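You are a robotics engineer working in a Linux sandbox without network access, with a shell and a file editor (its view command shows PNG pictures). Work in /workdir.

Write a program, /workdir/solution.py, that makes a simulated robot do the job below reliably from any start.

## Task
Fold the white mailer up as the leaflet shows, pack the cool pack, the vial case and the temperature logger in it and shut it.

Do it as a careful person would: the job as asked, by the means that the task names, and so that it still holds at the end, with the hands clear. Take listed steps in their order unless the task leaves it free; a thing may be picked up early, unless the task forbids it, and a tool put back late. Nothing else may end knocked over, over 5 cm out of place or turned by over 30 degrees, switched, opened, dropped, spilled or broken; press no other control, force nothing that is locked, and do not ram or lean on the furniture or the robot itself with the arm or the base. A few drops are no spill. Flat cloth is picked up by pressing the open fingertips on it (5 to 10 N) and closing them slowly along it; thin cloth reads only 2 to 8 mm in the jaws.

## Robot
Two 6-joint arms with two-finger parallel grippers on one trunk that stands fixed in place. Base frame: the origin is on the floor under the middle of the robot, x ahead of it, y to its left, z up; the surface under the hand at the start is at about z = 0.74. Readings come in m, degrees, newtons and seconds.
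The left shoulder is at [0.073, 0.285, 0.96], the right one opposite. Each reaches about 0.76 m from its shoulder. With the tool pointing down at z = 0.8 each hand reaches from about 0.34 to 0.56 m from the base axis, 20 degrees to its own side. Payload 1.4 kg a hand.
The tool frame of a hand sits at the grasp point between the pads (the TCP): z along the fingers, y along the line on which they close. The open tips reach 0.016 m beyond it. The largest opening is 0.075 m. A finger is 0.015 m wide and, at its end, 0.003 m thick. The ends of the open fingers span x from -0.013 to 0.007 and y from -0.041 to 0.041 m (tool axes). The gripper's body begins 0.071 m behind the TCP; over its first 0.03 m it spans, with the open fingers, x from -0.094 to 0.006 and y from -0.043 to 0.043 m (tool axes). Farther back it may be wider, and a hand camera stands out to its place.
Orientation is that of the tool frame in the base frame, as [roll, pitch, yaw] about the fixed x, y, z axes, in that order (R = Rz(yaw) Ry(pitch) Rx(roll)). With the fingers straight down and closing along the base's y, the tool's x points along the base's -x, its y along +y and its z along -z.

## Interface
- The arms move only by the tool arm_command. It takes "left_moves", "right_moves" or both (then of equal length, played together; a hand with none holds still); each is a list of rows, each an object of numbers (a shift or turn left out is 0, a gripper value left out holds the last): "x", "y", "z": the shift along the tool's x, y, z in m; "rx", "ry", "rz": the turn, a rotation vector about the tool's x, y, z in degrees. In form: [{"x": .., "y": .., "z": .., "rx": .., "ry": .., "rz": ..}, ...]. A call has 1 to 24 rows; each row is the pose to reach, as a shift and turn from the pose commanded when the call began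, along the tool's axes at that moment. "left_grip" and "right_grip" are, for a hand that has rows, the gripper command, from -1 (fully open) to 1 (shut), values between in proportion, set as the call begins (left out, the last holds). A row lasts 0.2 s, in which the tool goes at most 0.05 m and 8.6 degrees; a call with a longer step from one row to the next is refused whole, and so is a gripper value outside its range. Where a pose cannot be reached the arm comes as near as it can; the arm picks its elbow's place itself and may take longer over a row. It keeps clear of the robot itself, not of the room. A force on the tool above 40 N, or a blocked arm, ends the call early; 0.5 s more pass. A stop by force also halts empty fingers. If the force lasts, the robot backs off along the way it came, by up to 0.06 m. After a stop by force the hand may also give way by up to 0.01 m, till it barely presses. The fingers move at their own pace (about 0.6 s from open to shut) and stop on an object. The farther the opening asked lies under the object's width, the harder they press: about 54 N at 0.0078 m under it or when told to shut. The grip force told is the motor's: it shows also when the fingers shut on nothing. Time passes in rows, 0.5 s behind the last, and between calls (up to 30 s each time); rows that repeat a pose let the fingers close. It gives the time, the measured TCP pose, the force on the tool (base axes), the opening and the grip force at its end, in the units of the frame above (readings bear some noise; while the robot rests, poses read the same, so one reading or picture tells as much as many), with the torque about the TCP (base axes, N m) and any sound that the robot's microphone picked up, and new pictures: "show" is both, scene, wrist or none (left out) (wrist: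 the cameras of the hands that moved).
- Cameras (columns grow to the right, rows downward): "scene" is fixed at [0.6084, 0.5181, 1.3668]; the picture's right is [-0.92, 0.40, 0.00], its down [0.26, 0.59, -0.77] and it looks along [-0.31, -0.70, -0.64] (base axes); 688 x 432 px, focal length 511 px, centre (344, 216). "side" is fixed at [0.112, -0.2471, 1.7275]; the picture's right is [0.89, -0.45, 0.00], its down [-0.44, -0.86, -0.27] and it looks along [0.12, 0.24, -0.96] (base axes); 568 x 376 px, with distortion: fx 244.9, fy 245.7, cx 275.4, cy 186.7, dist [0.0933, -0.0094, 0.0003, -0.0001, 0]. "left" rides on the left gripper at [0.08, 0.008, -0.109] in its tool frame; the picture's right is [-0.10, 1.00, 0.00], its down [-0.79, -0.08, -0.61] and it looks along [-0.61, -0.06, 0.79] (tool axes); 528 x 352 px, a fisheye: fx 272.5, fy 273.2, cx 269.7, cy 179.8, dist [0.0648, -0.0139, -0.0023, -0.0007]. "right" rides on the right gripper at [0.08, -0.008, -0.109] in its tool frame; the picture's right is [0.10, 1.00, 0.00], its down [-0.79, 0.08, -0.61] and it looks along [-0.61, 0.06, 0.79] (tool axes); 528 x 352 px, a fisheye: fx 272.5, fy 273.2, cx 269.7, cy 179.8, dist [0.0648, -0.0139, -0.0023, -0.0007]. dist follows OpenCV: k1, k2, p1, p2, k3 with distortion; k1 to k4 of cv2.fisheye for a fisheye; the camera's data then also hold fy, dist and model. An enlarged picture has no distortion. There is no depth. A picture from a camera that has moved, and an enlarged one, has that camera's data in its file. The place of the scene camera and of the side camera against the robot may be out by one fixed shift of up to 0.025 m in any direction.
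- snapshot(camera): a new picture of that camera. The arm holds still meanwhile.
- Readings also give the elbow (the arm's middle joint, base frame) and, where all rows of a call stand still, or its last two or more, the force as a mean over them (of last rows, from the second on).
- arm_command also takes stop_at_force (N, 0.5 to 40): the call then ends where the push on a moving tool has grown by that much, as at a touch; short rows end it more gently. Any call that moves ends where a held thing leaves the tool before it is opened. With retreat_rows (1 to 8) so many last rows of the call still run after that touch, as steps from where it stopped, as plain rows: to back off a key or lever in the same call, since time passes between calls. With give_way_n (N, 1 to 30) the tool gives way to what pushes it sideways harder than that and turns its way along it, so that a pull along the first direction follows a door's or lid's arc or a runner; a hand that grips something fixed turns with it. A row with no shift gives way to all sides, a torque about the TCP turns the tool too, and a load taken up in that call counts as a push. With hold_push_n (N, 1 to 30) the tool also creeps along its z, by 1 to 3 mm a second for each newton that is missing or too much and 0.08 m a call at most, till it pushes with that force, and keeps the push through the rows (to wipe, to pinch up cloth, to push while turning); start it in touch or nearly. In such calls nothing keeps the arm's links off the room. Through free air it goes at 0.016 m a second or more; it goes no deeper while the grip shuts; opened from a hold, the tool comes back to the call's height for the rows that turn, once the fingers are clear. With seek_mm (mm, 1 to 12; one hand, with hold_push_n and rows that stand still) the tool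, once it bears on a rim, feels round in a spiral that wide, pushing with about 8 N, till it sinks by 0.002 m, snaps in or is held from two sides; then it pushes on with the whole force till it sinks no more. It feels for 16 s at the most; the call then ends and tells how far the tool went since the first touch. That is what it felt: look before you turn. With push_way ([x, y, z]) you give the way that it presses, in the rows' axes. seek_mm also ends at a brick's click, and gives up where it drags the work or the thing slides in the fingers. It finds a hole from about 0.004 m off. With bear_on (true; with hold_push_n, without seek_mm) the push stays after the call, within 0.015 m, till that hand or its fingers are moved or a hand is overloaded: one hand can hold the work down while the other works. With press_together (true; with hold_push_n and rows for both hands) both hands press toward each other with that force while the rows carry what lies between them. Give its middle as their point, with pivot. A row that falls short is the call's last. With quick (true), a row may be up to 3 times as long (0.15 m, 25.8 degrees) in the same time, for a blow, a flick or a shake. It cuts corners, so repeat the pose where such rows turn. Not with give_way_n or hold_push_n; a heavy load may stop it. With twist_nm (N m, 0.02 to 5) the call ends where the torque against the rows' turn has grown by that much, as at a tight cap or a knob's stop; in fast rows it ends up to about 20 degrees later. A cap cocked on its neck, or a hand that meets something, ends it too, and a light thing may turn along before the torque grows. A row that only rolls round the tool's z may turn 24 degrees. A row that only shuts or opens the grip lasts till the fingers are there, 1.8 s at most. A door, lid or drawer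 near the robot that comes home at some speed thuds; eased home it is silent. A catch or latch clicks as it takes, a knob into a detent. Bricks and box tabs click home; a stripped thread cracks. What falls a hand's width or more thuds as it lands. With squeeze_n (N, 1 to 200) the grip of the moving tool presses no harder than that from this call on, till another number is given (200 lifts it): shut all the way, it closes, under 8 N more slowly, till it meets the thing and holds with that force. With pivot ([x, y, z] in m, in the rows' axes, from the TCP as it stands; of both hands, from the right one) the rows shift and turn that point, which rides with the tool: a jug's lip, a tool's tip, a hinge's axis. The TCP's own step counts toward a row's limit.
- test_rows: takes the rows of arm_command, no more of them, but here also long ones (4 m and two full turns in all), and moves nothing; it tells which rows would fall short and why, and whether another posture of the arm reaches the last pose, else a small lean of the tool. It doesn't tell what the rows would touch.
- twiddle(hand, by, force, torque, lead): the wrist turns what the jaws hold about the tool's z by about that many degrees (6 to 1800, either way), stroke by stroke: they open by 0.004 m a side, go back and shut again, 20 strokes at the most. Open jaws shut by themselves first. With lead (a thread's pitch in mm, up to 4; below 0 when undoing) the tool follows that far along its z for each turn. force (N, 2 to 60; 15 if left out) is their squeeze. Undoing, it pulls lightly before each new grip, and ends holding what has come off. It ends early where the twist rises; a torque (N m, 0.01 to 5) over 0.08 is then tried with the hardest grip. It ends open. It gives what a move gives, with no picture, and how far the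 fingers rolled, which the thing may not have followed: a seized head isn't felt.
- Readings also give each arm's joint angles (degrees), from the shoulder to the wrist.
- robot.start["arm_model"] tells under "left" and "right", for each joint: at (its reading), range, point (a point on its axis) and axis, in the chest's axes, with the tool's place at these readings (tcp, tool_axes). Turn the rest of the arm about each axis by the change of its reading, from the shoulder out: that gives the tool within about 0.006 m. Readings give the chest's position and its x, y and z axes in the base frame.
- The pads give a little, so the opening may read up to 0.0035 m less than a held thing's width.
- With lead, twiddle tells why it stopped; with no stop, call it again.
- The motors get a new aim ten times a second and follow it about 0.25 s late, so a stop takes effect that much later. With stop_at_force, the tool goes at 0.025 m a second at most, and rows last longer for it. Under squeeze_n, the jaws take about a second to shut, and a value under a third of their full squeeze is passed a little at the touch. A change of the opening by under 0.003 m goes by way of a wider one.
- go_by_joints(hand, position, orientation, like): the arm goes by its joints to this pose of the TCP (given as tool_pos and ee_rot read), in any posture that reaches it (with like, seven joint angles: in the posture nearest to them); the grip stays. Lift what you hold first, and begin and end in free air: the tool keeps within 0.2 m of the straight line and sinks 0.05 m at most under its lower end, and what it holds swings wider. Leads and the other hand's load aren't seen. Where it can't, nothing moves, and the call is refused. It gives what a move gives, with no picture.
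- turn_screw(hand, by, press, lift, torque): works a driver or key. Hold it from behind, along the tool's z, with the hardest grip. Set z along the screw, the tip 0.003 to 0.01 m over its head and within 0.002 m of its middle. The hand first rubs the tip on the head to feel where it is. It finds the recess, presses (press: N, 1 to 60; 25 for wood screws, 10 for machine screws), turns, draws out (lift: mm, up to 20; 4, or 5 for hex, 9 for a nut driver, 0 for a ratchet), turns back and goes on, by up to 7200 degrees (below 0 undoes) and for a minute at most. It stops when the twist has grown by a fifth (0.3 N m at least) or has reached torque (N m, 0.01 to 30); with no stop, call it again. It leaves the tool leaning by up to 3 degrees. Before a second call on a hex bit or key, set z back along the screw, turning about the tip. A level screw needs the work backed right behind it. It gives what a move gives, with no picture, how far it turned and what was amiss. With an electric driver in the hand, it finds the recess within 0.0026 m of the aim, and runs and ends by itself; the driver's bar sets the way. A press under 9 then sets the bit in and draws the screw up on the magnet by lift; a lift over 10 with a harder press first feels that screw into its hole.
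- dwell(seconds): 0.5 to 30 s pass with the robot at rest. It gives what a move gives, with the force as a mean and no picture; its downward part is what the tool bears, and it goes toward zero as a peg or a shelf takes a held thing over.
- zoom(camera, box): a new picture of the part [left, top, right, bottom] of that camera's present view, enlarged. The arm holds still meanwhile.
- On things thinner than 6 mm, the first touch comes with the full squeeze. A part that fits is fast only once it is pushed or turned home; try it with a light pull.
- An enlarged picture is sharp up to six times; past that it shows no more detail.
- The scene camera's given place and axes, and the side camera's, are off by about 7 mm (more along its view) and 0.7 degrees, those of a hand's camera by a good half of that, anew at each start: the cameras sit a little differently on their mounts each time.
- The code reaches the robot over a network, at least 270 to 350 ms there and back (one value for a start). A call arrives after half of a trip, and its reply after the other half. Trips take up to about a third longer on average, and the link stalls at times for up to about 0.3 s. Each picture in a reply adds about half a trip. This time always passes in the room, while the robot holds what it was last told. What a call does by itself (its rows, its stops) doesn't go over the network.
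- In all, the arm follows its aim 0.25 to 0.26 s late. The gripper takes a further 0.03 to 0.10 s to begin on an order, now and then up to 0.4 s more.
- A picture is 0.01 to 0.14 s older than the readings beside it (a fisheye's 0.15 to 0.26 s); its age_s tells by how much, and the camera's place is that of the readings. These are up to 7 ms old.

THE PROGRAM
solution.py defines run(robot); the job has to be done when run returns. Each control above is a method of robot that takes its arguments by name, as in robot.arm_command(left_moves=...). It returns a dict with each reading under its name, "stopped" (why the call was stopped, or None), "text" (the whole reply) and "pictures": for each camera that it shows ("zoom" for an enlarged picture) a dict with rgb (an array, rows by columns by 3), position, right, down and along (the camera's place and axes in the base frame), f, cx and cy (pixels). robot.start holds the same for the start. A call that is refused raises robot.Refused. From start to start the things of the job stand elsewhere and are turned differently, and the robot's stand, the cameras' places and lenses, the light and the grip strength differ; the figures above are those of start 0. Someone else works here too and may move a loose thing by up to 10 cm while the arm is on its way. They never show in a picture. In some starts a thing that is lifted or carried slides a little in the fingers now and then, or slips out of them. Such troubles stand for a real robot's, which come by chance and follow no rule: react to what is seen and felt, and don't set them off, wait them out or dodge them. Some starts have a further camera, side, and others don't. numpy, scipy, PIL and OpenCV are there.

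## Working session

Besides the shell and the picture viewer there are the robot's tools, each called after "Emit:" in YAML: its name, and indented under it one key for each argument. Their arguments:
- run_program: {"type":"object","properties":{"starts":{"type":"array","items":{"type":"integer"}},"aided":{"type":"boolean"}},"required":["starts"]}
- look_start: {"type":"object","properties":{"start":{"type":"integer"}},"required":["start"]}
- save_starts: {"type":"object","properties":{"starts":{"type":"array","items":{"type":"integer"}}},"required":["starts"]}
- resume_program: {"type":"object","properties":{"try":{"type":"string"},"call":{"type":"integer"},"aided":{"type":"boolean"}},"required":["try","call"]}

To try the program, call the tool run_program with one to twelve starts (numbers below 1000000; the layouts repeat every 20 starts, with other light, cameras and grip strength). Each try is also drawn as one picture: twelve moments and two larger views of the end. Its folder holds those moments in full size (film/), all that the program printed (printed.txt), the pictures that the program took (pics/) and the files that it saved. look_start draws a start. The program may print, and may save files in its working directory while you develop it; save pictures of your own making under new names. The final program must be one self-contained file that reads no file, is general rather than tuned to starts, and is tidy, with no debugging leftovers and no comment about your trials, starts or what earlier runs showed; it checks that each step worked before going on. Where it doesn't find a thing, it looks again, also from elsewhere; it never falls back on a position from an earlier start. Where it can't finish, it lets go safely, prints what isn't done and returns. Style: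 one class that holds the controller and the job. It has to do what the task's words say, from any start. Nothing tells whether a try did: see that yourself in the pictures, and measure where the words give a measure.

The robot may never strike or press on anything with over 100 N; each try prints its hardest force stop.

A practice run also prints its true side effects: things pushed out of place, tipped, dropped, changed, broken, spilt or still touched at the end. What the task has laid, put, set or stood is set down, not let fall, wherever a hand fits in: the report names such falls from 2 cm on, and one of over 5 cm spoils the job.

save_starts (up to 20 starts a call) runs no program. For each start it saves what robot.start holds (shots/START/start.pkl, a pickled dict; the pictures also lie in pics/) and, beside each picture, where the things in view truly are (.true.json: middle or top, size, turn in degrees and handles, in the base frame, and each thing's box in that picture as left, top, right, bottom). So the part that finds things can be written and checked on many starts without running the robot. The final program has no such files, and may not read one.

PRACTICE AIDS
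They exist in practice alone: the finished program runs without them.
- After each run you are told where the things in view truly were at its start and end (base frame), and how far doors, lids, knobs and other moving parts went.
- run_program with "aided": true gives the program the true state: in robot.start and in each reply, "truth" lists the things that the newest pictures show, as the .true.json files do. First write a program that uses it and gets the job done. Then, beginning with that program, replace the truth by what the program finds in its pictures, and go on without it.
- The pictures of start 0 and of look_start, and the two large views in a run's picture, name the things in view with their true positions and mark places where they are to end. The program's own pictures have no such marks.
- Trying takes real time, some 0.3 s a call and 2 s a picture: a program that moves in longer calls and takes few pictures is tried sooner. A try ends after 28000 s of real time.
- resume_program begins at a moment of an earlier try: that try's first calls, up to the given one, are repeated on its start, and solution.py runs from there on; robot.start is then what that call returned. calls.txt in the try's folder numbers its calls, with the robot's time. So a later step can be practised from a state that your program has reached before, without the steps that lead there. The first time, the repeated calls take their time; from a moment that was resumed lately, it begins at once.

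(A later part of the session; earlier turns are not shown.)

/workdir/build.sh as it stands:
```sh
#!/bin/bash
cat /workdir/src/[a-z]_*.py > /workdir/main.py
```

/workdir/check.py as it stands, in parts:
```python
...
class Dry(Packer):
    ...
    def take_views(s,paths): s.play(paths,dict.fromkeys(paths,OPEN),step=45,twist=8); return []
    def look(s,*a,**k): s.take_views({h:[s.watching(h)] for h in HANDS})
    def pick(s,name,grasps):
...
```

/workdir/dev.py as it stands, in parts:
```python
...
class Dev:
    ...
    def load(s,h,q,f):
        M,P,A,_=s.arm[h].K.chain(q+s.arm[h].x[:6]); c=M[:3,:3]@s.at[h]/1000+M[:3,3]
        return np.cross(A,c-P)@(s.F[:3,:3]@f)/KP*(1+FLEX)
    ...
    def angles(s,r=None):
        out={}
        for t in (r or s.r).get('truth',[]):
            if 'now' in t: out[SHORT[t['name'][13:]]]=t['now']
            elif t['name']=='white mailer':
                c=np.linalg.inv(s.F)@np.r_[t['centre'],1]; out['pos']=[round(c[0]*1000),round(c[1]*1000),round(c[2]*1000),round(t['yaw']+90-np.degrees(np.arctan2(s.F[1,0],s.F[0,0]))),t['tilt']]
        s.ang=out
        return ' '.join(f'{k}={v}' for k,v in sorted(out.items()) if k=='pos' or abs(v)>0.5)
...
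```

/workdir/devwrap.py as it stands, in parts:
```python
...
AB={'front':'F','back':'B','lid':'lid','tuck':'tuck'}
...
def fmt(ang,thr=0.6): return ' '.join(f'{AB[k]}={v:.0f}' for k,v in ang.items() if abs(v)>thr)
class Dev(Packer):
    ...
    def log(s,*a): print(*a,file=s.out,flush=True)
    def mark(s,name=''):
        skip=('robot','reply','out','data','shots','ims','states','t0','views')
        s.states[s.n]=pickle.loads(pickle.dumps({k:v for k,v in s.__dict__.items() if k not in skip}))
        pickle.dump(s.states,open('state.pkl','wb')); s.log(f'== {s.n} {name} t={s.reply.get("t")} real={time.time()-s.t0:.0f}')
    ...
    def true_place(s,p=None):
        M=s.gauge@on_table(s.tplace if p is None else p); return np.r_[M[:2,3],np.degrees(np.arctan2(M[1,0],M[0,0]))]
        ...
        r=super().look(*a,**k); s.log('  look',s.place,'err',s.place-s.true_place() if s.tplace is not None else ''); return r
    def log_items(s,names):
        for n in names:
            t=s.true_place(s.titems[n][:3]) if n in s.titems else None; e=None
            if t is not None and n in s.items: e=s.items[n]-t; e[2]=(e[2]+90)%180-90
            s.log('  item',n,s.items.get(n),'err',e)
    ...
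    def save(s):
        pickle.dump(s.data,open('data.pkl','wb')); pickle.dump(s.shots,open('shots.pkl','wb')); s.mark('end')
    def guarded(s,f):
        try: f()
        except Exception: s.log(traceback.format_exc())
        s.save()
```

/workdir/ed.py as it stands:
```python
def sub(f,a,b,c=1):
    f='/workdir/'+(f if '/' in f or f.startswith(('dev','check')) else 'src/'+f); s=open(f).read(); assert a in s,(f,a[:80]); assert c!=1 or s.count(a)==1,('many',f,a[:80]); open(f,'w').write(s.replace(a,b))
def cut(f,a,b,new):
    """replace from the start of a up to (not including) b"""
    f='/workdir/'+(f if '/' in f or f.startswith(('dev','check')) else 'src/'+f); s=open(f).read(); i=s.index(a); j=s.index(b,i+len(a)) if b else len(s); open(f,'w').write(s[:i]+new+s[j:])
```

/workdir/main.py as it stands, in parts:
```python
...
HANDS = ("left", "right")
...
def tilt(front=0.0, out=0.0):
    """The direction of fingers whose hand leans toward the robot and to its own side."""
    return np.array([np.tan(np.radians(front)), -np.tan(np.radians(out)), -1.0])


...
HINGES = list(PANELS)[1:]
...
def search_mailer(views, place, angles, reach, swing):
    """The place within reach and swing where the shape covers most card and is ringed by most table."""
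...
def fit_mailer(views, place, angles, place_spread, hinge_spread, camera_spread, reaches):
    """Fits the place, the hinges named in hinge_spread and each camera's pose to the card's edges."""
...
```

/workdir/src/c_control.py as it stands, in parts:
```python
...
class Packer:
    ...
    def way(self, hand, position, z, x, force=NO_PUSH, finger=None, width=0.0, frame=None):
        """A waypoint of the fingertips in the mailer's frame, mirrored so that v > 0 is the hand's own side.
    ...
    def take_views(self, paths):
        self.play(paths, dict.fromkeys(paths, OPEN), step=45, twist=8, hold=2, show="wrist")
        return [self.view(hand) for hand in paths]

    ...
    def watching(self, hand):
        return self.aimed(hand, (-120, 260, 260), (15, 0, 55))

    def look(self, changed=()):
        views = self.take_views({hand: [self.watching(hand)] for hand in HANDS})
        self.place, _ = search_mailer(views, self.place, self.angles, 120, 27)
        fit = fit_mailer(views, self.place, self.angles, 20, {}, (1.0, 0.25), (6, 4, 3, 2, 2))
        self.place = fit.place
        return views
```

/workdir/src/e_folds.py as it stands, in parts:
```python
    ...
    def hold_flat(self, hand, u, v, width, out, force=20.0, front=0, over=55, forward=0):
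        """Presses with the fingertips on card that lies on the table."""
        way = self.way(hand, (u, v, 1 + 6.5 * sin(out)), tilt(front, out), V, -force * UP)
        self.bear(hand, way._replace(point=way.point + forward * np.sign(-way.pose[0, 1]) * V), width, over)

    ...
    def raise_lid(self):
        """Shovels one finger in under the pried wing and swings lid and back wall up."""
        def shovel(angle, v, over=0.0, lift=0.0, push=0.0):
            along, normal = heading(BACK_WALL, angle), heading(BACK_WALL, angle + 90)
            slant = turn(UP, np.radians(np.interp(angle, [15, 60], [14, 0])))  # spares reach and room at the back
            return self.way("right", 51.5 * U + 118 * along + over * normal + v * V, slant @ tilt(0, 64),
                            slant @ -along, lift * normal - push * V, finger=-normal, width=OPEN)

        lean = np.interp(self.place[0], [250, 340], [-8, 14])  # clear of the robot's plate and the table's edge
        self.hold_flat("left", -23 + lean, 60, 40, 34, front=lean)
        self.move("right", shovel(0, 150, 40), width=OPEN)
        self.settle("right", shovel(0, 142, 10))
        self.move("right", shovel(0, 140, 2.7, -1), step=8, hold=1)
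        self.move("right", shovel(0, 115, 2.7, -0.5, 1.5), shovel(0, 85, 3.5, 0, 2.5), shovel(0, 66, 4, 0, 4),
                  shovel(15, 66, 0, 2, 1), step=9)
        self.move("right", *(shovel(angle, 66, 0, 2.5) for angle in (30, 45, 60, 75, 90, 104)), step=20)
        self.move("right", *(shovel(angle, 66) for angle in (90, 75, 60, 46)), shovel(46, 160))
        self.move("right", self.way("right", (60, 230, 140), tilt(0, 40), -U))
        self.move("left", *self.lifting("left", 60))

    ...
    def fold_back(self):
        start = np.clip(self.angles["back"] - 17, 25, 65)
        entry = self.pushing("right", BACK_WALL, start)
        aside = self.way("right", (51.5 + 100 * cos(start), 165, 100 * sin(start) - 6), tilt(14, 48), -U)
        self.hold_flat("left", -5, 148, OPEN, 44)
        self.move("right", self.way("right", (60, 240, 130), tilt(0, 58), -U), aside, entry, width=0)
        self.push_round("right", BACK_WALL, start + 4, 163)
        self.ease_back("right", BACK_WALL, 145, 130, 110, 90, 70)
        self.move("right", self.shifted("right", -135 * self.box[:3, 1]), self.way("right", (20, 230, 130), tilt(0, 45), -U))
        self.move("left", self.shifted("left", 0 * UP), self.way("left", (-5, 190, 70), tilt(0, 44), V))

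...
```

```bash
cd /workdir && python - <<'E'
from ed import *
sub('e_folds.py','self.way("right", (60, 240, 130), tilt(0, 58), -U), aside, entry','self.way("right", (60, 220, 130), tilt(10, 40), -U), aside, entry')
sub('e_folds.py','self.hold_flat("left", -23 + lean, 60, 40, 34, front=lean)','self.hold_flat("left", -13 + lean / 4, 60, 40, 34, front=lean)')
cut('c_control.py','    def look(self, changed=()):',None,'''    def look(self):
        views = self.take_views({hand: [self.watching(hand)] for hand in HANDS})
        self.fit_state(views)
        return views

    def fit_state(self, views):
        self.place, _ = search_mailer(views, self.place, self.angles, 120, 27)
        fit = fit_mailer(views, self.place, self.angles, 20, {}, (1.0, 0.25), (6, 4, 3, 2, 2))
        self.place = fit.place
''')
cut('devwrap.py','    def look(s,*a,**k):','    def log_items','''    TRUTH=True
    def fit_state(s,views):
        if s.TRUTH: s.angles.update(s.tang)
        super().fit_state(views); s.log('  look',s.place,'err',s.place-s.true_place() if s.tplace is not None else '',fmt(s.angles),'unseen',[AB[k] for k in HINGES if k not in s.fresh])
        s.mark('look')
    def clear_hands(s):
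        s.log('  clear_hands',sys.exc_info()[1]); super().clear_hands()
''')
E
./build.sh; python check.py lid "[(250,0,0),(300,0,0),(360,0,0)]" 2>&1 | tail; python check.py back "[(360,0,0),(395,0,0),(405,-40,0)]" 2>&1 | tail
cat > solution.py <<'E'
import sys; sys.path.insert(0,'/workdir')
from devwrap import *
def run(robot):
    d=Dev(robot)
    def job():
        for step in (d.prepare,d.lift_lid,d.pry_walls,d.raise_walls,d.turn_ears,d.lock_sides,d.pack_all,d.turn_flaps,d.shut):
            step(); d.mark(step.__name__); d.save()
    d.guarded(job)
E
python -c "
import json
p=json.load(open('poses.json'));print(p)"
```

```text
lid joint 10 elbow 83 plat 15 arms 109 behind -238 left -226 table 37 card 31
       behind -238 raise_lid:1243 r (250, 0, 0)
back joint 18 elbow 64 plat 64 arms 150 behind -191 left -353 table 21 card 47
       behind -191 fold_back:1267 r (360, 0, 0)
{'0': [0.287, -0.175, 0.5793821274354314], '1': [0.376, -0.155, 0.05749053448331232], '2': [0.269, -0.108, 0.43691601018101345], '3': [0.283, -0.104, 0.15573349858721608], '4': [0.292, 0.051, 0.20943951023931956], '5': [0.264, 0.006, 0.07181871218451108], '6': [0.377, 0.053, -0.2617993877991494], '7': [0.306, -0.063, -0.21944735775616153], '8': [0.47, -0.135, 0.11012951673739124], '9': [0.355, 0.002, -0.07402715891255873], '10': [0.374, -0.055, 0.13962634015954636], '11': [0.38, -0.052, 0.43691601018101345], '12': [0.38, -0.086, 0.17453292519943295], '13': [0.328, 0.032, 0.17453292519943295], '14': [0.247, -0.056, 0.021527774214961548], '15': [0.471, 0.053, 0.47123889803846897], '16': [0.269, 0.066, 0.0454232794215772], '17': [0.369, -0.084, -0.2513590869843447], '18': [0.432, -0.085, 0.40803050793021844], '19': [0.434, -0.129, 0.21892781203435163]}
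```

Emit:
run_program:
  starts: [9,0,15]
  aided: true

```text
start 9: the program ran to its end; ended at 853 s after 420 calls; force stops 1, the hardest at 40 N; side effects: none; picture: runs/052_start9/film.png
truly, at the start (base frame, m): white mailer middle [0.355, 0.002, 0.741], turned -94.0 degrees; cool pack middle [0.512, 0.362, 0.748], turned 169.0 degrees; white mailer inside top [0.359, 0.002, 0.743], turned -94.0 degrees; vial case middle [0.294, -0.297, 0.749], turned 171.0 degrees; temperature logger middle [0.497, -0.34, 0.748], turned 153.0 degrees; white mailer left front ear middle [0.284, 0.12, 0.741], turned to -0.0 degrees (shut 90.0, open 0.0); white mailer left outer wall middle [0.364, 0.125, 0.741], turned to -0.0 degrees (shut 90.0, open 0.0); white mailer left wall top middle [0.367, 0.157, 0.741], turned to -0.0 degrees (shut 90.0, open 0.0); white mailer left inner wall middle [0.369, 0.189, 0.741], turned to -0.0 degrees (shut 90.0, open 0.0); white mailer front wall middle [0.275, 0.008, 0.741], turned to 0.0 degrees (shut 90.0, open 0.0); white mailer right wall top middle [0.344, -0.153, 0.741], turned to -0.0 degrees (shut 90.0, open 0.0); white mailer right inner wall middle [0.342, -0.185, 0.741], turned to -0.0 degrees (shut 90.0, open 0.0); white mailer right outer wall middle [0.346, -0.121, 0.741], turned to -0.0 degrees (shut 90.0, open 0.0); white mailer right front ear middle [0.268, -0.104, 0.741], turned to -0.0 degrees (shut 90.0, open 0.0); white mailer left back ear middle [0.443, 0.108, 0.741], turned to 0.0 degrees (shut 90.0, open 0.0); white mailer right back ear middle [0.427, -0.116, 0.741], turned to 0.0 degrees (shut 90.0, open 0.0)
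truly, at the end (base frame, m): white mailer middle [0.399, -0.007, 0.741], turned -91.0 degrees; cool pack middle [0.446, 0.409, 0.748], turned 107.0 degrees; white mailer inside top [0.403, -0.007, 0.743], turned -91.0 degrees; vial case middle [0.294, -0.297, 0.749], turned 171.0 degrees; temperature logger middle [0.456, -0.4, 0.748], turned 75.0 degrees; white mailer right lid wing middle [0.457, -0.111, 0.85], turned to 11.3 degrees (shut 90.0, open 0.0); white mailer left lid wing middle [0.466, 0.095, 0.85], turned to -5.8 degrees (shut 90.0, open 0.0); white mailer left inner wall middle [0.401, 0.137, 0.784], turned to 87.7 degrees (shut 90.0, open 0.0); white mailer right front ear middle [0.367, -0.099, 0.771], turned to 84.8 degrees (shut 90.0, open 0.0); white mailer left front ear middle [0.369, 0.084, 0.771], turned to 87.7 degrees (shut 90.0, open 0.0); white mailer tuck flap middle [0.474, -0.008, 0.925], turned to -0.7 degrees (shut 90.0, open 0.0); white mailer left wall top middle [0.401, 0.147, 0.756], turned to 14.5 degrees (shut 90.0, open 0.0); white mailer right back ear middle [0.429, -0.096, 0.771], turned to 94.4 degrees (shut 90.0, open 0.0); white mailer right inner wall middle [0.396, -0.194, 0.75], turned to 15.3 degrees (shut 90.0, open 0.0); white mailer left back ear middle [0.432, 0.083, 0.771], turned to 87.6 degrees (shut 90.0, open 0.0); white mailer right wall top middle [0.397, -0.163, 0.742], turned to 1.4 degrees (shut 90.0, open 0.0)
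truly, parts that move: white mailer left front ear turns from 90 (shut) to 0 (open) degrees: -0 at the start, -74.3 to 168.2 on the way, 87.7 at the end; white mailer left outer wall turns from 90 (shut) to 0 (open) degrees: -0 at the start, -0.2 to 94.7 on the way, 12.7 at the end; white mailer left wall top turns from 90 (shut) to 0 (open) degrees: -0 at the start, -0.7 to 72 on the way, 14.5 at the end; white mailer left inner wall turns from 90 (shut) to 0 (open) degrees: -0 at the start, -0 to 153.9 on the way, 87.7 at the end; white mailer front wall turns from 90 (shut) to 0 (open) degrees: 0 at the start, 0 to 160.1 on the way, 86.6 at the end; white mailer right wall top turns from 90 (shut) to 0 (open) degrees: -0 at the start, -0.1 to 3.3 on the way, 1.4 at the end; white mailer right inner wall turns from 90 (shut) to 0 (open) degrees: -0 at the start, -0.1 to 41.2 on the way, 15.3 at the end; white mailer right outer wall turns from 90 (shut) to 0 (open) degrees: -0 at the start, -0.7 to 0.9 on the way, 0 at the end
Trying again for an upright front wall: the right hand fell short of its pose
Trying again for turned-in right ears: stopped in row 5 (left hand): the arm was blocked (hand on something outside); the commanded pose is now the measured one
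Trying again for a locked left side: stopped in row 4 (right hand): the arm was blocked (hand on something outside); the commanded pose is now the measured one
Trying again for a locked left side: stopped in row 3 (right hand): the force on the tool passed its limit at 40 N (the readings are from after the stop); the commanded pose is now the measured one

start 0: the program ran to its end; ended at 153 s after 69 calls; force stops 0; side effects: cool pack was let fall 3 cm into its place; picture: runs/052_start0/film.png
truly, at the start (base frame, m): white mailer middle [0.287, -0.175, 0.741], turned -57.0 degrees; cool pack middle [0.294, 0.214, 0.748], turned -73.0 degrees; white mailer inside top [0.29, -0.173, 0.743], turned -57.0 degrees; vial case middle [0.481, -0.347, 0.749], turned -109.0 degrees; temperature logger middle [0.321, -0.45, 0.748], turned -161.0 degrees; white mailer left back ear middle [0.291, -0.037, 0.741], turned to 0.0 degrees (shut 90.0, open 0.0); white mailer left lid wing middle [0.364, 0.0, 0.741], turned to 0.0 degrees (shut 90.0, open 0.0); white mailer left wall top middle [0.201, -0.044, 0.741], turned to -0.0 degrees (shut 90.0, open 0.0); white mailer left outer wall middle [0.219, -0.072, 0.741], turned to -0.0 degrees (shut 90.0, open 0.0); white mailer left inner wall middle [0.184, -0.018, 0.741], turned to -0.0 degrees (shut 90.0, open 0.0); white mailer back wall middle [0.354, -0.13, 0.741], turned to -0.0 degrees (shut 90.0, open 0.0); white mailer right inner wall middle [0.39, -0.332, 0.741], turned to -0.0 degrees (shut 90.0, open 0.0); white mailer right front ear middle [0.282, -0.313, 0.741], turned to -0.0 degrees (shut 90.0, open 0.0); white mailer right wall top middle [0.372, -0.305, 0.741], turned to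 -0.0 degrees (shut 90.0, open 0.0); white mailer lid middle [0.421, -0.087, 0.741], turned to -0.0 degrees (shut 90.0, open 0.0); white mailer left front ear middle [0.158, -0.124, 0.741], turned to -0.0 degrees (shut 90.0, open 0.0)
truly, at the end (base frame, m): white mailer middle [0.287, -0.175, 0.741], turned -57.0 degrees; cool pack middle [0.288, 0.214, 0.748], turned -72.0 degrees; white mailer inside top [0.29, -0.173, 0.743], turned -57.0 degrees; vial case middle [0.453, -0.458, 0.749], turned -112.0 degrees; temperature logger middle [0.321, -0.45, 0.748], turned -161.0 degrees; white mailer right inner wall middle [0.39, -0.332, 0.741], turned to -0.0 degrees (shut 90.0, open 0.0); white mailer right wall top middle [0.372, -0.305, 0.741], turned to -0.0 degrees (shut 90.0, open 0.0); white mailer right outer wall middle [0.354, -0.278, 0.741], turned to -0.0 degrees (shut 90.0, open 0.0); white mailer right front ear middle [0.282, -0.313, 0.741], turned to -0.0 degrees (shut 90.0, open 0.0); blue plug middle [0.318, 0.44, 0.747], turned -90.0 degrees; white mailer left lid wing middle [0.364, 0.0, 0.741], turned to 0.0 degrees (shut 90.0, open 0.0); red plug middle [0.24, 0.44, 0.747], turned -90.0 degrees; white mailer right back ear middle [0.415, -0.225, 0.741], turned to 0.0 degrees (shut 90.0, open 0.0); white mailer left back ear middle [0.291, -0.037, 0.741], turned to 0.0 degrees (shut 90.0, open 0.0); white mailer left inner wall middle [0.184, -0.018, 0.741], turned to -0.0 degrees (shut 90.0, open 0.0); yellow plug middle [0.162, 0.44, 0.747], turned -90.0 degrees
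truly, parts that move: white mailer left back ear turns from 90 (shut) to 0 (open) degrees: 0 at the start, 0 to 0 on the way, 0 at the end; white mailer left lid wing turns from 90 (shut) to 0 (open) degrees: 0 at the start, 0 to 0 on the way, 0 at the end; white mailer left wall top turns from 90 (shut) to 0 (open) degrees: -0 at the start, -0 to -0 on the way, -0 at the end; white mailer left outer wall turns from 90 (shut) to 0 (open) degrees: -0 at the start, -0 to -0 on the way, -0 at the end; white mailer left inner wall turns from 90 (shut) to 0 (open) degrees: -0 at the start, -0 to -0 on the way, -0 at the end; white mailer back wall turns from 90 (shut) to 0 (open) degrees: -0 at the start, -0 to -0 on the way, -0 at the end; white mailer right inner wall turns from 90 (shut) to 0 (open) degrees: -0 at the start, -0 to -0 on the way, -0 at the end; white mailer right front ear turns from 90 (shut) to 0 (open) degrees: -0 at the start, -0 to -0 on the way, -0 at the end
Trying again: there is no free spot for the cool pack
Trying again: there is no free spot for the cool pack
Trying again: there is no free spot for the cool pack
Trying again: there is no free spot for the cool pack
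Trying again: there is no free spot for the cool pack
Trying again: there is no free spot for the cool pack
Trying again: there is no free spot for the cool pack

start 15: the program ran to its end; ended at 943 s after 469 calls; force stops 1, the hardest at 40 N; side effects: none; picture: runs/052_start15/film.png
truly, at the start (base frame, m): white mailer middle [0.471, 0.053, 0.741], turned -63.0 degrees; cool pack middle [0.456, 0.352, 0.748], turned 37.0 degrees; white mailer inside top [0.474, 0.055, 0.743], turned -63.0 degrees; vial case middle [0.47, -0.372, 0.749], turned -80.0 degrees; temperature logger middle [0.498, -0.268, 0.748], turned 9.0 degrees; white mailer left front ear middle [0.349, 0.118, 0.741], turned to -0.0 degrees (shut 90.0, open 0.0); white mailer left outer wall middle [0.415, 0.163, 0.741], turned to -0.0 degrees (shut 90.0, open 0.0); white mailer left wall top middle [0.4, 0.192, 0.741], turned to -0.0 degrees (shut 90.0, open 0.0); white mailer left inner wall middle [0.386, 0.221, 0.741], turned to -0.0 degrees (shut 90.0, open 0.0); white mailer front wall middle [0.399, 0.017, 0.741], turned to 0.0 degrees (shut 90.0, open 0.0); white mailer left back ear middle [0.491, 0.19, 0.741], turned to 0.0 degrees (shut 90.0, open 0.0); white mailer back wall middle [0.543, 0.09, 0.741], turned to -0.0 degrees (shut 90.0, open 0.0); white mailer right front ear middle [0.45, -0.083, 0.741], turned to -0.0 degrees (shut 90.0, open 0.0); white mailer left lid wing middle [0.567, 0.218, 0.741], turned to 0.0 degrees (shut 90.0, open 0.0); white mailer right outer wall middle [0.526, -0.056, 0.741], turned to -0.0 degrees (shut 90.0, open 0.0); white mailer lid middle [0.614, 0.126, 0.741], turned to -0.0 degrees (shut 90.0, open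 0.0)
truly, at the end (base frame, m): white mailer middle [0.418, -0.014, 0.741], turned -90.0 degrees; cool pack middle [0.462, 0.409, 0.748], turned 106.0 degrees; white mailer inside top [0.422, -0.014, 0.743], turned -90.0 degrees; vial case middle [0.461, -0.402, 0.749], turned -105.0 degrees; temperature logger middle [0.554, -0.373, 0.748], turned -99.0 degrees; white mailer right lid wing middle [0.491, -0.117, 0.848], turned to 13.6 degrees (shut 90.0, open 0.0); white mailer left inner wall middle [0.418, 0.128, 0.783], turned to 85.6 degrees (shut 90.0, open 0.0); white mailer right front ear middle [0.38, -0.106, 0.775], turned to 84.7 degrees (shut 90.0, open 0.0); white mailer left lid wing middle [0.502, 0.088, 0.844], turned to -15.4 degrees (shut 90.0, open 0.0); white mailer left front ear middle [0.38, 0.077, 0.775], turned to 87.1 degrees (shut 90.0, open 0.0); white mailer left wall top middle [0.418, 0.14, 0.756], turned to 22.2 degrees (shut 90.0, open 0.0); white mailer right back ear middle [0.45, -0.104, 0.772], turned to 90.1 degrees (shut 90.0, open 0.0); white mailer right inner wall middle [0.417, -0.201, 0.749], turned to 12.2 degrees (shut 90.0, open 0.0); white mailer left back ear middle [0.451, 0.075, 0.772], turned to 92.6 degrees (shut 90.0, open 0.0); white mailer right wall top middle [0.417, -0.17, 0.742], turned to 2.4 degrees (shut 90.0, open 0.0); white mailer left outer wall middle [0.418, 0.108, 0.748], turned to 12.6 degrees (shut 90.0, open 0.0)
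truly, parts that move: white mailer left front ear turns from 90 (shut) to 0 (open) degrees: -0 at the start, -71.7 to 167.1 on the way, 87.1 at the end; white mailer left outer wall turns from 90 (shut) to 0 (open) degrees: -0 at the start, -0.7 to 94.5 on the way, 12.6 at the end; white mailer left wall top turns from 90 (shut) to 0 (open) degrees: -0 at the start, -0.1 to 65.6 on the way, 22.2 at the end; white mailer left inner wall turns from 90 (shut) to 0 (open) degrees: -0 at the start, -1.1 to 153.9 on the way, 85.6 at the end; white mailer front wall turns from 90 (shut) to 0 (open) degrees: 0 at the start, 0 to 159.7 on the way, 73.5 at the end; white mailer left back ear turns from 90 (shut) to 0 (open) degrees: 0 at the start, -58.4 to 171.4 on the way, 92.6 at the end; white mailer back wall turns from 90 (shut) to 0 (open) degrees: -0 at the start, -0.1 to 125.5 on the way, 82.8 at the end; white mailer right front ear turns from 90 (shut) to 0 (open) degrees: -0 at the start, -71.7 to 164.4 on the way, 84.7 at the end
Trying again for a locked left side: stopped in row 3 (right hand): the force on the tool passed its limit at 40 N (the readings are from after the stop); the commanded pose is now the measured one
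```

```bash
cd /workdir && grep -E "look|==|clear_hands|Error" runs/052_start9/log.txt | grep -v "== .* look" | grep -v "^[0-9]" | cut -c1-230
```

```text
  look [353.3  -0.5  -4.9] err [-1.4 -0.3 -0.1]  unseen ['B', 'lid', 'tuck', 'Lw', 'Rw']
  look [355.3  -0.2  -3.9] err [-1.2  0.  -0. ]  unseen ['B', 'lid', 'tuck', 'Lw', 'Rw']
== 41 prepare t=107.7 real=150
== 41 end t=107.7 real=150
  look [355.   -2.4  -4. ] err [-1.6 -0.7 -0.2] Rw=11 unseen ['B', 'lid', 'tuck', 'Lw', 'Rw']
  look [357.2  -0.4  -2.7] err [-1.4  0.  -0.1] Rw=11 unseen ['B', 'lid', 'tuck', 'Lw', 'Rw']
  look [353.4  -3.1  -5.5] err [-1.4  0.9 -0.1] B=44 lid=1 tuck=-1 Rw=13 unseen ['F', 'B', 'lid', 'tuck', 'Lw']
== 76 lift_lid t=188.5 real=227
== 76 end t=188.5 real=227
  look [392.8  -3.4  -2.2] err [-1.   0.1  0. ] B=40 lid=1 tuck=-1 Rw=13 unseen ['F', 'B', 'lid', 'tuck', 'Lw']
  look [390.9  -3.8  -2.5] err [-0.9 -0.4 -0.2] F=8 B=40 lid=1 tuck=-1 Rw=13 unseen ['F', 'B', 'lid', 'tuck', 'Lw']
  look [391.   -1.9  -2.2] err [-0.8  0.9  0.1] F=8 B=39 lid=1 tuck=-1 Lt=1 Li=15 Rw=13 unseen ['F', 'B', 'lid', 'tuck', 'Lw']
  look [392.1   4.1  -3.2] err [-0.8 -0.4  0.3] F=8 B=39 lid=1 tuck=-1 Lt=1 Li=15 Rw=13 Rt=2 Ri=16 unseen ['F', 'B', 'lid', 'tuck', 'Lw']
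== 118 pry_walls t=273.6 real=314
== 118 end t=273.6 real=314
  clear_hands the right hand fell short of its pose
  look [392.3   4.1  -3.2] err [-0.6 -0.4  0.3] F=8 B=39 lid=1 tuck=-1 Lt=1 Li=15 Rw=13 Rt=2 Ri=16 unseen ['F', 'B', 'lid', 'tuck', 'Lw']
  look [392.7   4.6  -2.9] err [-1.   0.8  0.2] F=89 B=39 tuck=-1 Lfe=-37 Lt=1 Li=15 Rfe=-37 Rw=13 Rt=2 Ri=16 unseen ['B', 'lid', 'tuck', 'Lw', 'Rw']
  look [375.8   3.3  -8.6] err [-0.7 -0.2  0.1] F=88 B=78 lid=1 tuck=-1 Lfe=-37 Lbe=-1 Lw=-1 Li=11 Rfe=-37 Rbe=-1 Rw=15 Rt=2 Ri=16 unseen ['F', 'B', 'Lbe', 'Lo', 'Lt']
  look [389.2   1.2  -3.3] err [-0.8 -0.5  0.4] F=88 B=78 lid=1 tuck=-1 Lfe=-37 Lbe=-1 Lw=-1 Li=12 Rfe=-37 Rbe=-1 Rw=15 Rt=2 Ri=16 unseen ['F', 'B', 'Lbe', 'Lo', 'Lt']
  look [388.1   2.9  -3. ] err [-0.9  0.5 -0.2] F=79 B=103 lid=-4 tuck=-1 Lfe=-36 Lbe=-34 Lw=-5 Lt=1 Li=12 Rfe=-36 Rbe=-34 Rw=11 Rt=2 Ri=16 unseen ['F', 'B', 'Lbe', 'Rbe', 'Ro']
== 198 raise_walls t=429.1 real=466
== 198 end t=429.1 real=467
  look [389.2   1.6  -3.2] err [-0.3 -1.  -0.5] F=81 B=79 lid=-4 tuck=-1 Lfe=88 Lbe=87 Lw=-6 Lt=1 Li=12 Rfe=-36 Rbe=-34 Rw=11 Rt=2 Ri=16 unseen ['F', 'B', 'Lo', 'Rbe', 'Ro']
  clear_hands stopped in row 5 (left hand): the arm was blocked (hand on something outside); the commanded pose is now the measured one
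  look [387.9   1.8  -2.8] err [-0.5  0.9 -0. ] F=81 B=79 lid=-4 tuck=-1 Lfe=88 Lbe=87 Lw=-6 Lt=1 Li=12 Rfe=-36 Rbe=-34 Rw=11 Rt=2 Ri=16 unseen ['F', 'B', 'lid', 'Rbe', 'Ro']
  look [388.2   2.4  -2.6] err [-0.4  0.8  0.1] F=83 B=78 lid=-4 tuck=-1 Lfe=88 Lbe=87 Lw=-6 Lt=1 Li=12 Rfe=85 Rbe=95 Rw=11 Rt=2 Ri=16 unseen ['F', 'B', 'lid', 'Lo', 'Ro']
== 284 turn_ears t=594.3 real=672
== 284 end t=594.3 real=672
  look [388.2   1.3  -2.8] err [-1.2 -0.1 -0. ] F=82 B=80 lid=-4 tuck=-1 Lfe=88 Lbe=87 Lw=-6 Lo=54 Lt=40 Li=70 Rfe=85 Rbe=95 Rw=11 Rt=2 Ri=16 unseen ['F', 'B', 'lid', 'Ro', 'Rt']
  clear_hands stopped in row 4 (right hand): the arm was blocked (hand on something outside); the commanded pose is now the measured one
  look [389.1  -2.9  -3.5] err [-0.5  0.1  0.2] F=83 B=90 lid=-4 tuck=-1 Lfe=88 Lbe=88 Lw=-6 Lo=53 Lt=37 Li=70 Rfe=85 Rbe=95 Rw=11 Rt=2 Ri=15 unseen ['F', 'B', 'Lbe', 'Ro', 'Rt']
  clear_hands stopped in row 3 (right hand): the force on the tool passed its limit at 40 N (the readings are from after the stop); the commanded pose is now the measured one
  look [398.5 -11.1  -8.4] err [0.1 0.7 0.3] F=89 B=89 lid=-3 tuck=-1 Lfe=88 Lbe=88 Lw=-6 Lo=53 Lt=16 Li=70 Rfe=85 Rbe=94 Rw=11 Rt=2 Ri=15 unseen ['F', 'B', 'Lbe', 'Ro', 'Rt']
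  look [413.3 -28.9  -7.6] err [-2.1 -0.   0.1] F=89 B=89 lid=-3 tuck=-1 Lfe=88 Lbe=87 Lw=-6 Lo=43 Lt=16 Li=70 Rfe=85 Rbe=94 Rw=11 Rt=1 Ri=15 unseen ['F', 'B', 'Lbe', 'Lo', 'Rt']
  look [419.8 -35.1  -9.9] err [-1.2  0.  -0. ] F=89 B=89 lid=-3 tuck=-1 Lfe=88 Lbe=87 Lw=-6 Lo=31 Lt=16 Li=70 Rfe=85 Rbe=94 Rw=11 Rt=1 Ri=15 unseen ['B', 'Lbe', 'Lo', 'Rt', 'Ri']
  look [397.8 -10.4  -1.2] err [ 0.4  0.1 -0.4] F=89 B=89 lid=-3 tuck=-1 Lfe=88 Lbe=87 Lw=-6 Lo=15 Lt=16 Li=89 Rfe=85 Rbe=94 Rw=11 Rt=1 Ri=15 unseen ['F', 'B', 'Lbe', 'Lo', 'Ro']
  look [397.4 -11.   -1.6] err [-1.  -0.5  0.1] F=87 B=85 lid=-3 tuck=-1 Lfe=88 Lbe=88 Lw=-6 Lo=13 Lt=14 Li=88 Rfe=85 Rbe=94 Rw=11 Rt=1 Ri=15 unseen ['F', 'B', 'lid', 'Lo', 'Ro']
    raise RuntimeError(f"gave up on {goal}")
RuntimeError: gave up on a locked left side
== 420 end t=852.4 real=933
```

```bash
cd /workdir && grep -E "look|==|clear_hands|Error" runs/052_start15/log.txt | grep -v "== .* look" | grep -v "^[0-9]" | cut -c1-200
```

```text
  look [453.8  51.5  26.7] err [-1.6  0.1  0. ]  unseen ['B', 'lid', 'tuck', 'Lw', 'Rw']
  look [388.6   7.3   7.9] err [0.2 0.3 0. ]  unseen ['B', 'lid', 'tuck', 'Lw', 'Rw']
  look [364.7  -0.4   0. ] err [-0.7 -0.1  0. ]  unseen ['B', 'lid', 'tuck', 'Lw', 'Rw']
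== 58 prepare t=145.0 real=195
== 58 end t=145.0 real=195
  look [362.4  -2.5  -0.4] err [-0.5 -0.5 -0.2] Rw=4 unseen ['B', 'lid', 'tuck', 'Lw', 'Rw']
  look [361.6  -3.5  -0.4] err [-1.  -0.7 -0. ] Rw=13 unseen ['B', 'lid', 'tuck', 'Lw', 'Rw']
  look [358.7  -7.2  -3.9] err [-0.8  0.5  0.3] B=44 lid=1 tuck=-3 Rw=15 unseen ['F', 'B', 'lid', 'tuck', 'Lw']
== 99 lift_lid t=237.3 real=281
== 99 end t=237.3 real=281
  look [413.2   1.4   0.2] err [-0.6 -0.1 -0.3] B=38 lid=1 tuck=-3 Rw=15 unseen ['F', 'B', 'lid', 'tuck', 'Lw']
  look [408.2   1.3  -0.4] err [-0.6 -1.2 -0.3] F=6 B=38 lid=1 tuck=-3 Rw=15 unseen ['F', 'B', 'lid', 'tuck', 'Lw']
  look [400.7   2.6   0.2] err [ 0.2 -0.2  0. ] F=6 B=38 lid=1 tuck=-3 Rw=15 unseen ['F', 'B', 'lid', 'tuck', 'Lw']
  look [400.8   5.3   0.1] err [-0.7  0.6 -0.1] F=6 B=38 lid=1 tuck=-3 Lt=1 Li=-1 Rw=15 unseen ['F', 'B', 'lid', 'tuck', 'Lw']
  look [400.4   6.1   0. ] err [-1.1  0.3 -0.1] F=6 B=39 lid=1 tuck=-3 Lt=2 Li=5 Rw=15 unseen ['F', 'B', 'lid', 'tuck', 'Lw']
  look [401.6   1.4   0.9] err [-0.9  0.6  0.2] F=6 B=39 lid=1 tuck=-3 Lt=4 Li=17 Rw=14 unseen ['F', 'B', 'lid', 'tuck', 'Lw']
  look [402.4   7.2  -0.4] err [-1.1 -1.2  0. ] F=6 B=39 lid=1 tuck=-3 Lt=4 Li=17 Rw=14 Rt=3 Ri=12 unseen ['F', 'B', 'lid', 'tuck', 'Lw']
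== 170 pry_walls t=381.0 real=412
== 170 end t=381.0 real=412
  look [404.7   8.8   0.2] err [0.2 0.6 0.1] F=87 B=38 tuck=-1 Lfe=-35 Lt=4 Li=17 Rfe=-35 Rw=14 Rt=3 Ri=12 unseen ['B', 'lid', 'tuck', 'Lw', 'Rw']
  look [389.1   7.5  -5. ] err [0.  0.1 0.1] F=87 B=70 Lfe=-35 Lbe=-1 Lt=2 Li=17 Rfe=-35 Rw=14 Rt=3 Ri=12 unseen ['F', 'B', 'lid', 'tuck', 'Lbe']
  look [394.3   2.5  -1.2] err [-0.9  1.1  0.2] F=87 B=70 Lfe=-35 Lbe=-1 Lt=3 Li=17 Rfe=-35 Rw=14 Rt=3 Ri=12 unseen ['F', 'B', 'lid', 'tuck', 'Lbe']
  look [391.4   2.6  -2.7] err [-0.1 -0.7  0.2] F=79 B=111 lid=-15 Lfe=-36 Lbe=-33 Lw=-15 Lt=3 Li=17 Rfe=-35 Rbe=-33 Rw=14 Rt=3 Ri=12 unseen ['F', 'B', 'Lbe', 'Rbe', 'Ro']
== 249 raise_walls t=528.8 real=588
== 249 end t=528.8 real=588
  look [392.4   2.9  -2.8] err [ 0.3 -0.8 -0.2] F=81 B=79 lid=-15 Lfe=87 Lbe=92 Lw=-15 Lt=3 Li=17 Rfe=-35 Rbe=-33 Rw=14 Rt=3 Ri=12 unseen ['F', 'B', 'lid', 'tuck', 'Rbe']
  look [393.    4.7  -2.6] err [0.5 0.9 0.2] F=81 B=72 lid=-15 Lfe=87 Lbe=92 Lw=-15 Lt=3 Li=17 Rfe=85 Rbe=90 Rw=14 Rt=3 Ri=12 unseen ['F', 'B', 'lid', 'tuck', 'Ro']
== 321 turn_ears t=665.2 real=753
== 321 end t=665.2 real=753
  look [393.9   3.6  -3. ] err [-0.1 -0.7 -0.1] F=81 B=74 lid=-15 Lfe=87 Lbe=87 Lw=-15 Lo=54 Lt=36 Li=72 Rfe=85 Rbe=90 Rw=14 Rt=3 Ri=12 unseen ['F', 'B', 'lid', 'tuck', 'Ro']
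  clear_hands stopped in row 3 (right hand): the force on the tool passed its limit at 40 N (the readings are from after the stop); the commanded pose is now the measured one
  look [394.5  -1.8  -5.2] err [ 0.1 -0.2 -0.3] F=81 B=88 lid=-15 Lfe=87 Lbe=100 Lw=-15 Lo=53 Lt=25 Li=71 Rfe=85 Rbe=90 Rw=14 Rt=2 Ri=12 unseen ['F', 'B', 'lid', 'Lbe', 'Ro']
  look [406.1 -22.7  -4.8] err [-0.7 -0.2 -0.3] F=81 B=88 lid=-15 Lfe=87 Lbe=100 Lw=-15 Lo=43 Lt=25 Li=71 Rfe=85 Rbe=90 Rw=14 Rt=2 Ri=12 unseen ['F', 'B', 'Lbe', 'Rt', 'Ri']
  look [413.8 -31.2  -5.5] err [-0.4 -0.8 -0.3] F=81 B=88 lid=-15 Lfe=87 Lbe=100 Lw=-15 Lo=37 Lt=25 Li=71 Rfe=85 Rbe=90 Rw=14 Rt=2 Ri=12 unseen ['B', 'Lbe', 'Lo', 'Rt', 'Ri']
  look [420.8 -33.5  -6.5] err [-0.2 -0.7 -0.4] F=81 B=88 lid=-15 Lfe=87 Lbe=100 Lw=-15 Lo=29 Lt=24 Li=71 Rfe=85 Rbe=90 Rw=14 Rt=2 Ri=12 unseen ['B', 'tuck', 'Lbe', 'Lw', 'Lo']
  look [398.7 -13.6   0.6] err [ 0.2 -0.  -0.1] F=81 B=88 lid=-15 Lfe=87 Lbe=100 Lw=-15 Lo=13 Lt=25 Li=88 Rfe=85 Rbe=90 Rw=14 Rt=2 Ri=12 unseen ['F', 'B', 'lid', 'tuck', 'Lbe']
  look [398.5 -14.8  -0.2] err [-2.  -1.5 -0.3] F=74 B=83 lid=-15 Lfe=87 Lbe=90 Lw=-15 Lo=10 Lt=22 Li=85 Rfe=85 Rbe=90 Rw=14 Rt=2 Ri=12 unseen ['F', 'B', 'lid', 'tuck', 'Lo']
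  look [398.5 -14.   -0.3] err [-2.  -0.3 -0.5] F=74 B=83 lid=-15 Lfe=87 Lbe=93 Lw=-15 Lo=13 Lt=22 Li=86 Rfe=85 Rbe=90 Rw=14 Rt=2 Ri=12 unseen ['F', 'B', 'lid', 'tuck', 'Ro']
    raise RuntimeError(f"gave up on {goal}")
RuntimeError: gave up on a locked left side
== 469 end t=942.5 real=1026
```

```bash
cd /workdir && python - <<'E'
import pickle,numpy as np,cv2
S=pickle.load(open('runs/052_start15/shots.pkl','rb'))
L=[s for s in S if s['who'].startswith('look')]
print(len(S),len(L),[s['n'] for s in L[::2]])
I=[]
for k in (4,11,13,16,18,19):
    a,b=L[2*k],L[2*k+1]
    im=np.hstack([s['picture']['rgb'][:,:,::-1] for s in (a,b)]).copy(); cv2.putText(im,str(a['n']),(5,340),0,0.6,(0,255,255),1); I.append(im)
cv2.imwrite('v/a.jpg',np.vstack([np.hstack(I[i:i+2]) for i in (0,2,4)]))
E
sed -n '/^28[5-9] /,/^32[0-3] /p' runs/052_start9/log.txt | cut -c1-220 | head -60
```

```text
80 54 [41, 47, 53, 70, 82, 99, 105, 117, 123, 134, 146, 158, 170, 191, 222, 228, 249, 285, 321, 353, 381, 387, 393, 399, 405, 437, 469]
285 fold_side:1313 l [-75.  250.2 152.4] e[-5.   0.2  2.4] w0 |  
286 hold_floor:1155 r [-30.3 148.8 151. ] e[-0.3 -1.2  1. ] w0 |  
287 bear:1143 r [17.7 39.6 99.3] e[-0.3  3.6  0. ] w0 |  
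288 bear:1144 r [19.5 37.8 16.5] e[1.5 1.8 2.2] w0 |  
289 bear:1144 r [18.2 36.2 14.8] e[1.4 1.5 2.4] w0 |  
290 bear:1145 r [20.3 35.5  8.1] e[ 2.3 -0.5  3.9] w0 |  
291 bear:1146 r [21.1 35.4  7. ] e[ 3.1 -0.6  2.8] F[  0.  -0. -18.] w0 |  
292 fold_side:1315 l [ -6.2 242.   61.8] e[-6.2  5.1  1. ] w0 |  
293 fold_side:1316 l [ -8.3 238.5   9.9] e[-8.3  5.4  1.3] w0 |  
294 fold_side:1317 l [ -6.4 216.5   2.6] e[-6.4  9.5 -1. ] w0 |  
295 fold_side:1319 l [  2.8 177.7  63.9] e[-7.2  5.5 -3.9] F[ 0.  -0.6  0.8] w0 | Li=31 Lt=10 Lo=22 
296 fold_side:1321 l [  5.  153.7  79.8] e[-5.   4.  -1.3] F[-0.  -0.8  0.6] w64 | Li=34 Lt=11 Lo=38 
297 fold_side:1322 l [ 8.8 97.5 73. ] e[-9.2  1.5 -0.4] F[-0. -2.  0.] w64 | Lt=4 Lo=89 Li=19 Lfe=89 Lbe=89 
298 fold_side:1329 l [ 9.3 91.7 73.2] e[-8.7  2.  -3.5] F[ 0.  -5.4 -4.5] w64 | Lt=9 Lo=92 Li=22 Lbe=100 Lfe=110 
299 fold_side:1329 l [ 9.8 88.4 72.7] e[-8.2  2.8 -1.1] F[-0.  -4.4 -5.6] w64 | Lt=14 Lo=94 Li=26 Lbe=108 Lfe=131 
300 fold_side:1329 l [ 9.6 85.5 71.6] e[-8.4  4.9  1.7] F[-0.  -3.  -5.6] w64 | Lt=25 Lbe=114 Lfe=143 
301 fold_side:1329 l [11.4 79.8 65.4] e[-6.6  2.6  1.3] F[ 0.  -1.9 -6.4] w64 | Lt=72 Lbe=113 Lfe=137 
302 fold_side:1329 l [12.4 77.3 65.5] e[-5.6  1.8  6.8] F[-0.  -0.6 -6.9] w64 |  
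303 fold_side:1329 l [16.9 69.8 64.1] e[-1.1 -4.9  9.8] F[ 0.   0.6 -6.9] w64 | Lbe=111 Li=28 
304 fold_side:1334 l [11.2 50.6 57.3] e[-6.8 -3.7  4.5] F[ 0.  -1.9 -2.3] w50 | Li=33 Lo=91 Lbe=99 Lfe=93 F=82 
305 fold_side:1334 l [11.9 54.  46.2] e[-6.1 -1.   0.7] F[-0.  -1.6 -2. ] w44 | Li=50 
306 fold_side:1334 l [13.5 56.1 35.8] e[-4.5 -2.1  2. ] F[-0.  -1.5 -1.3] w40 | Li=67 Lt=69 Lbe=96 Lfe=90 
307 fold_side:1336 l [16.4 86.3 26.5] e[-1.6  0.6  2.6] w12 | Li=110 Lt=65 Lbe=90 
308 fold_side:1339 l [15.8 86.3 26.1] e[-2.2  1.   3.2] w9 | Li=117 Lt=62 
309 fold_side:1339 l [16.  85.6 26. ] e[-2.   0.9  3.2] F[ 0.  0. -4.] w10 | B=79 
310 fold_side:1339 l [16.2 87.9 25.3] e[-1.8  3.6  2.5] F[ 0.  0. -6.] w16 |  
311 fold_side:1339 l [16.6 86.8 24.2] e[-1.4  1.5  1.3] w9 | Li=119 Lt=60 
312 fold_side:1340 l [15.6 85.8 23.7] e[-2.4  0.5  0.8] w35 | Lo=89 Li=105 Lt=57 
313 retire:1159 l [-79.  251.6 152.4] e[-9.   1.6  2.4] w35 | Lbe=87 Lfe=88 
314 fold_side:1342 r [18.5 38.5 98.5] e[ 0.5  2.5 -5.7] w0 | Li=70 
315 look:906 l [-58.7 139.  199.9] e[-1.9  0.7 -1.8] w74 r [-56.2 136.9 200.3] e[ 0.7 -1.4 -1.4] w75 | Lt=40 Lo=54 
  look [388.2   1.3  -2.8] err [-1.2 -0.1 -0. ] F=82 B=80 lid=-4 tuck=-1 Lfe=88 Lbe=87 Lw=-6 Lo=54 Lt=40 Li=70 Rfe=85 Rbe=95 Rw=11 Rt=2 Ri=16 unseen ['F', 'B', 'lid', 'Ro', 'Rt']
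== 315 look t=653.3 real=741
316 fold_side:1313 l [-76.4 250.2 153.8] e[-6.4  0.2  3.8] w0 |  
317 hold_floor:1155 r [-30.5 149.6 150.9] e[-0.5 -0.4  0.9] w0 |  
318 bear:1143 r [17.9 38.8 99. ] e[-0.1  2.8 -0.2] w0 |  
319 bear:1144 r [21.3 37.1 16.4] e[3.3 1.1 2.1] w0 |  
320 bear:1144 r [18.8 36.6 14.4] e[3.4 1.5 1.8] w0 |  
```

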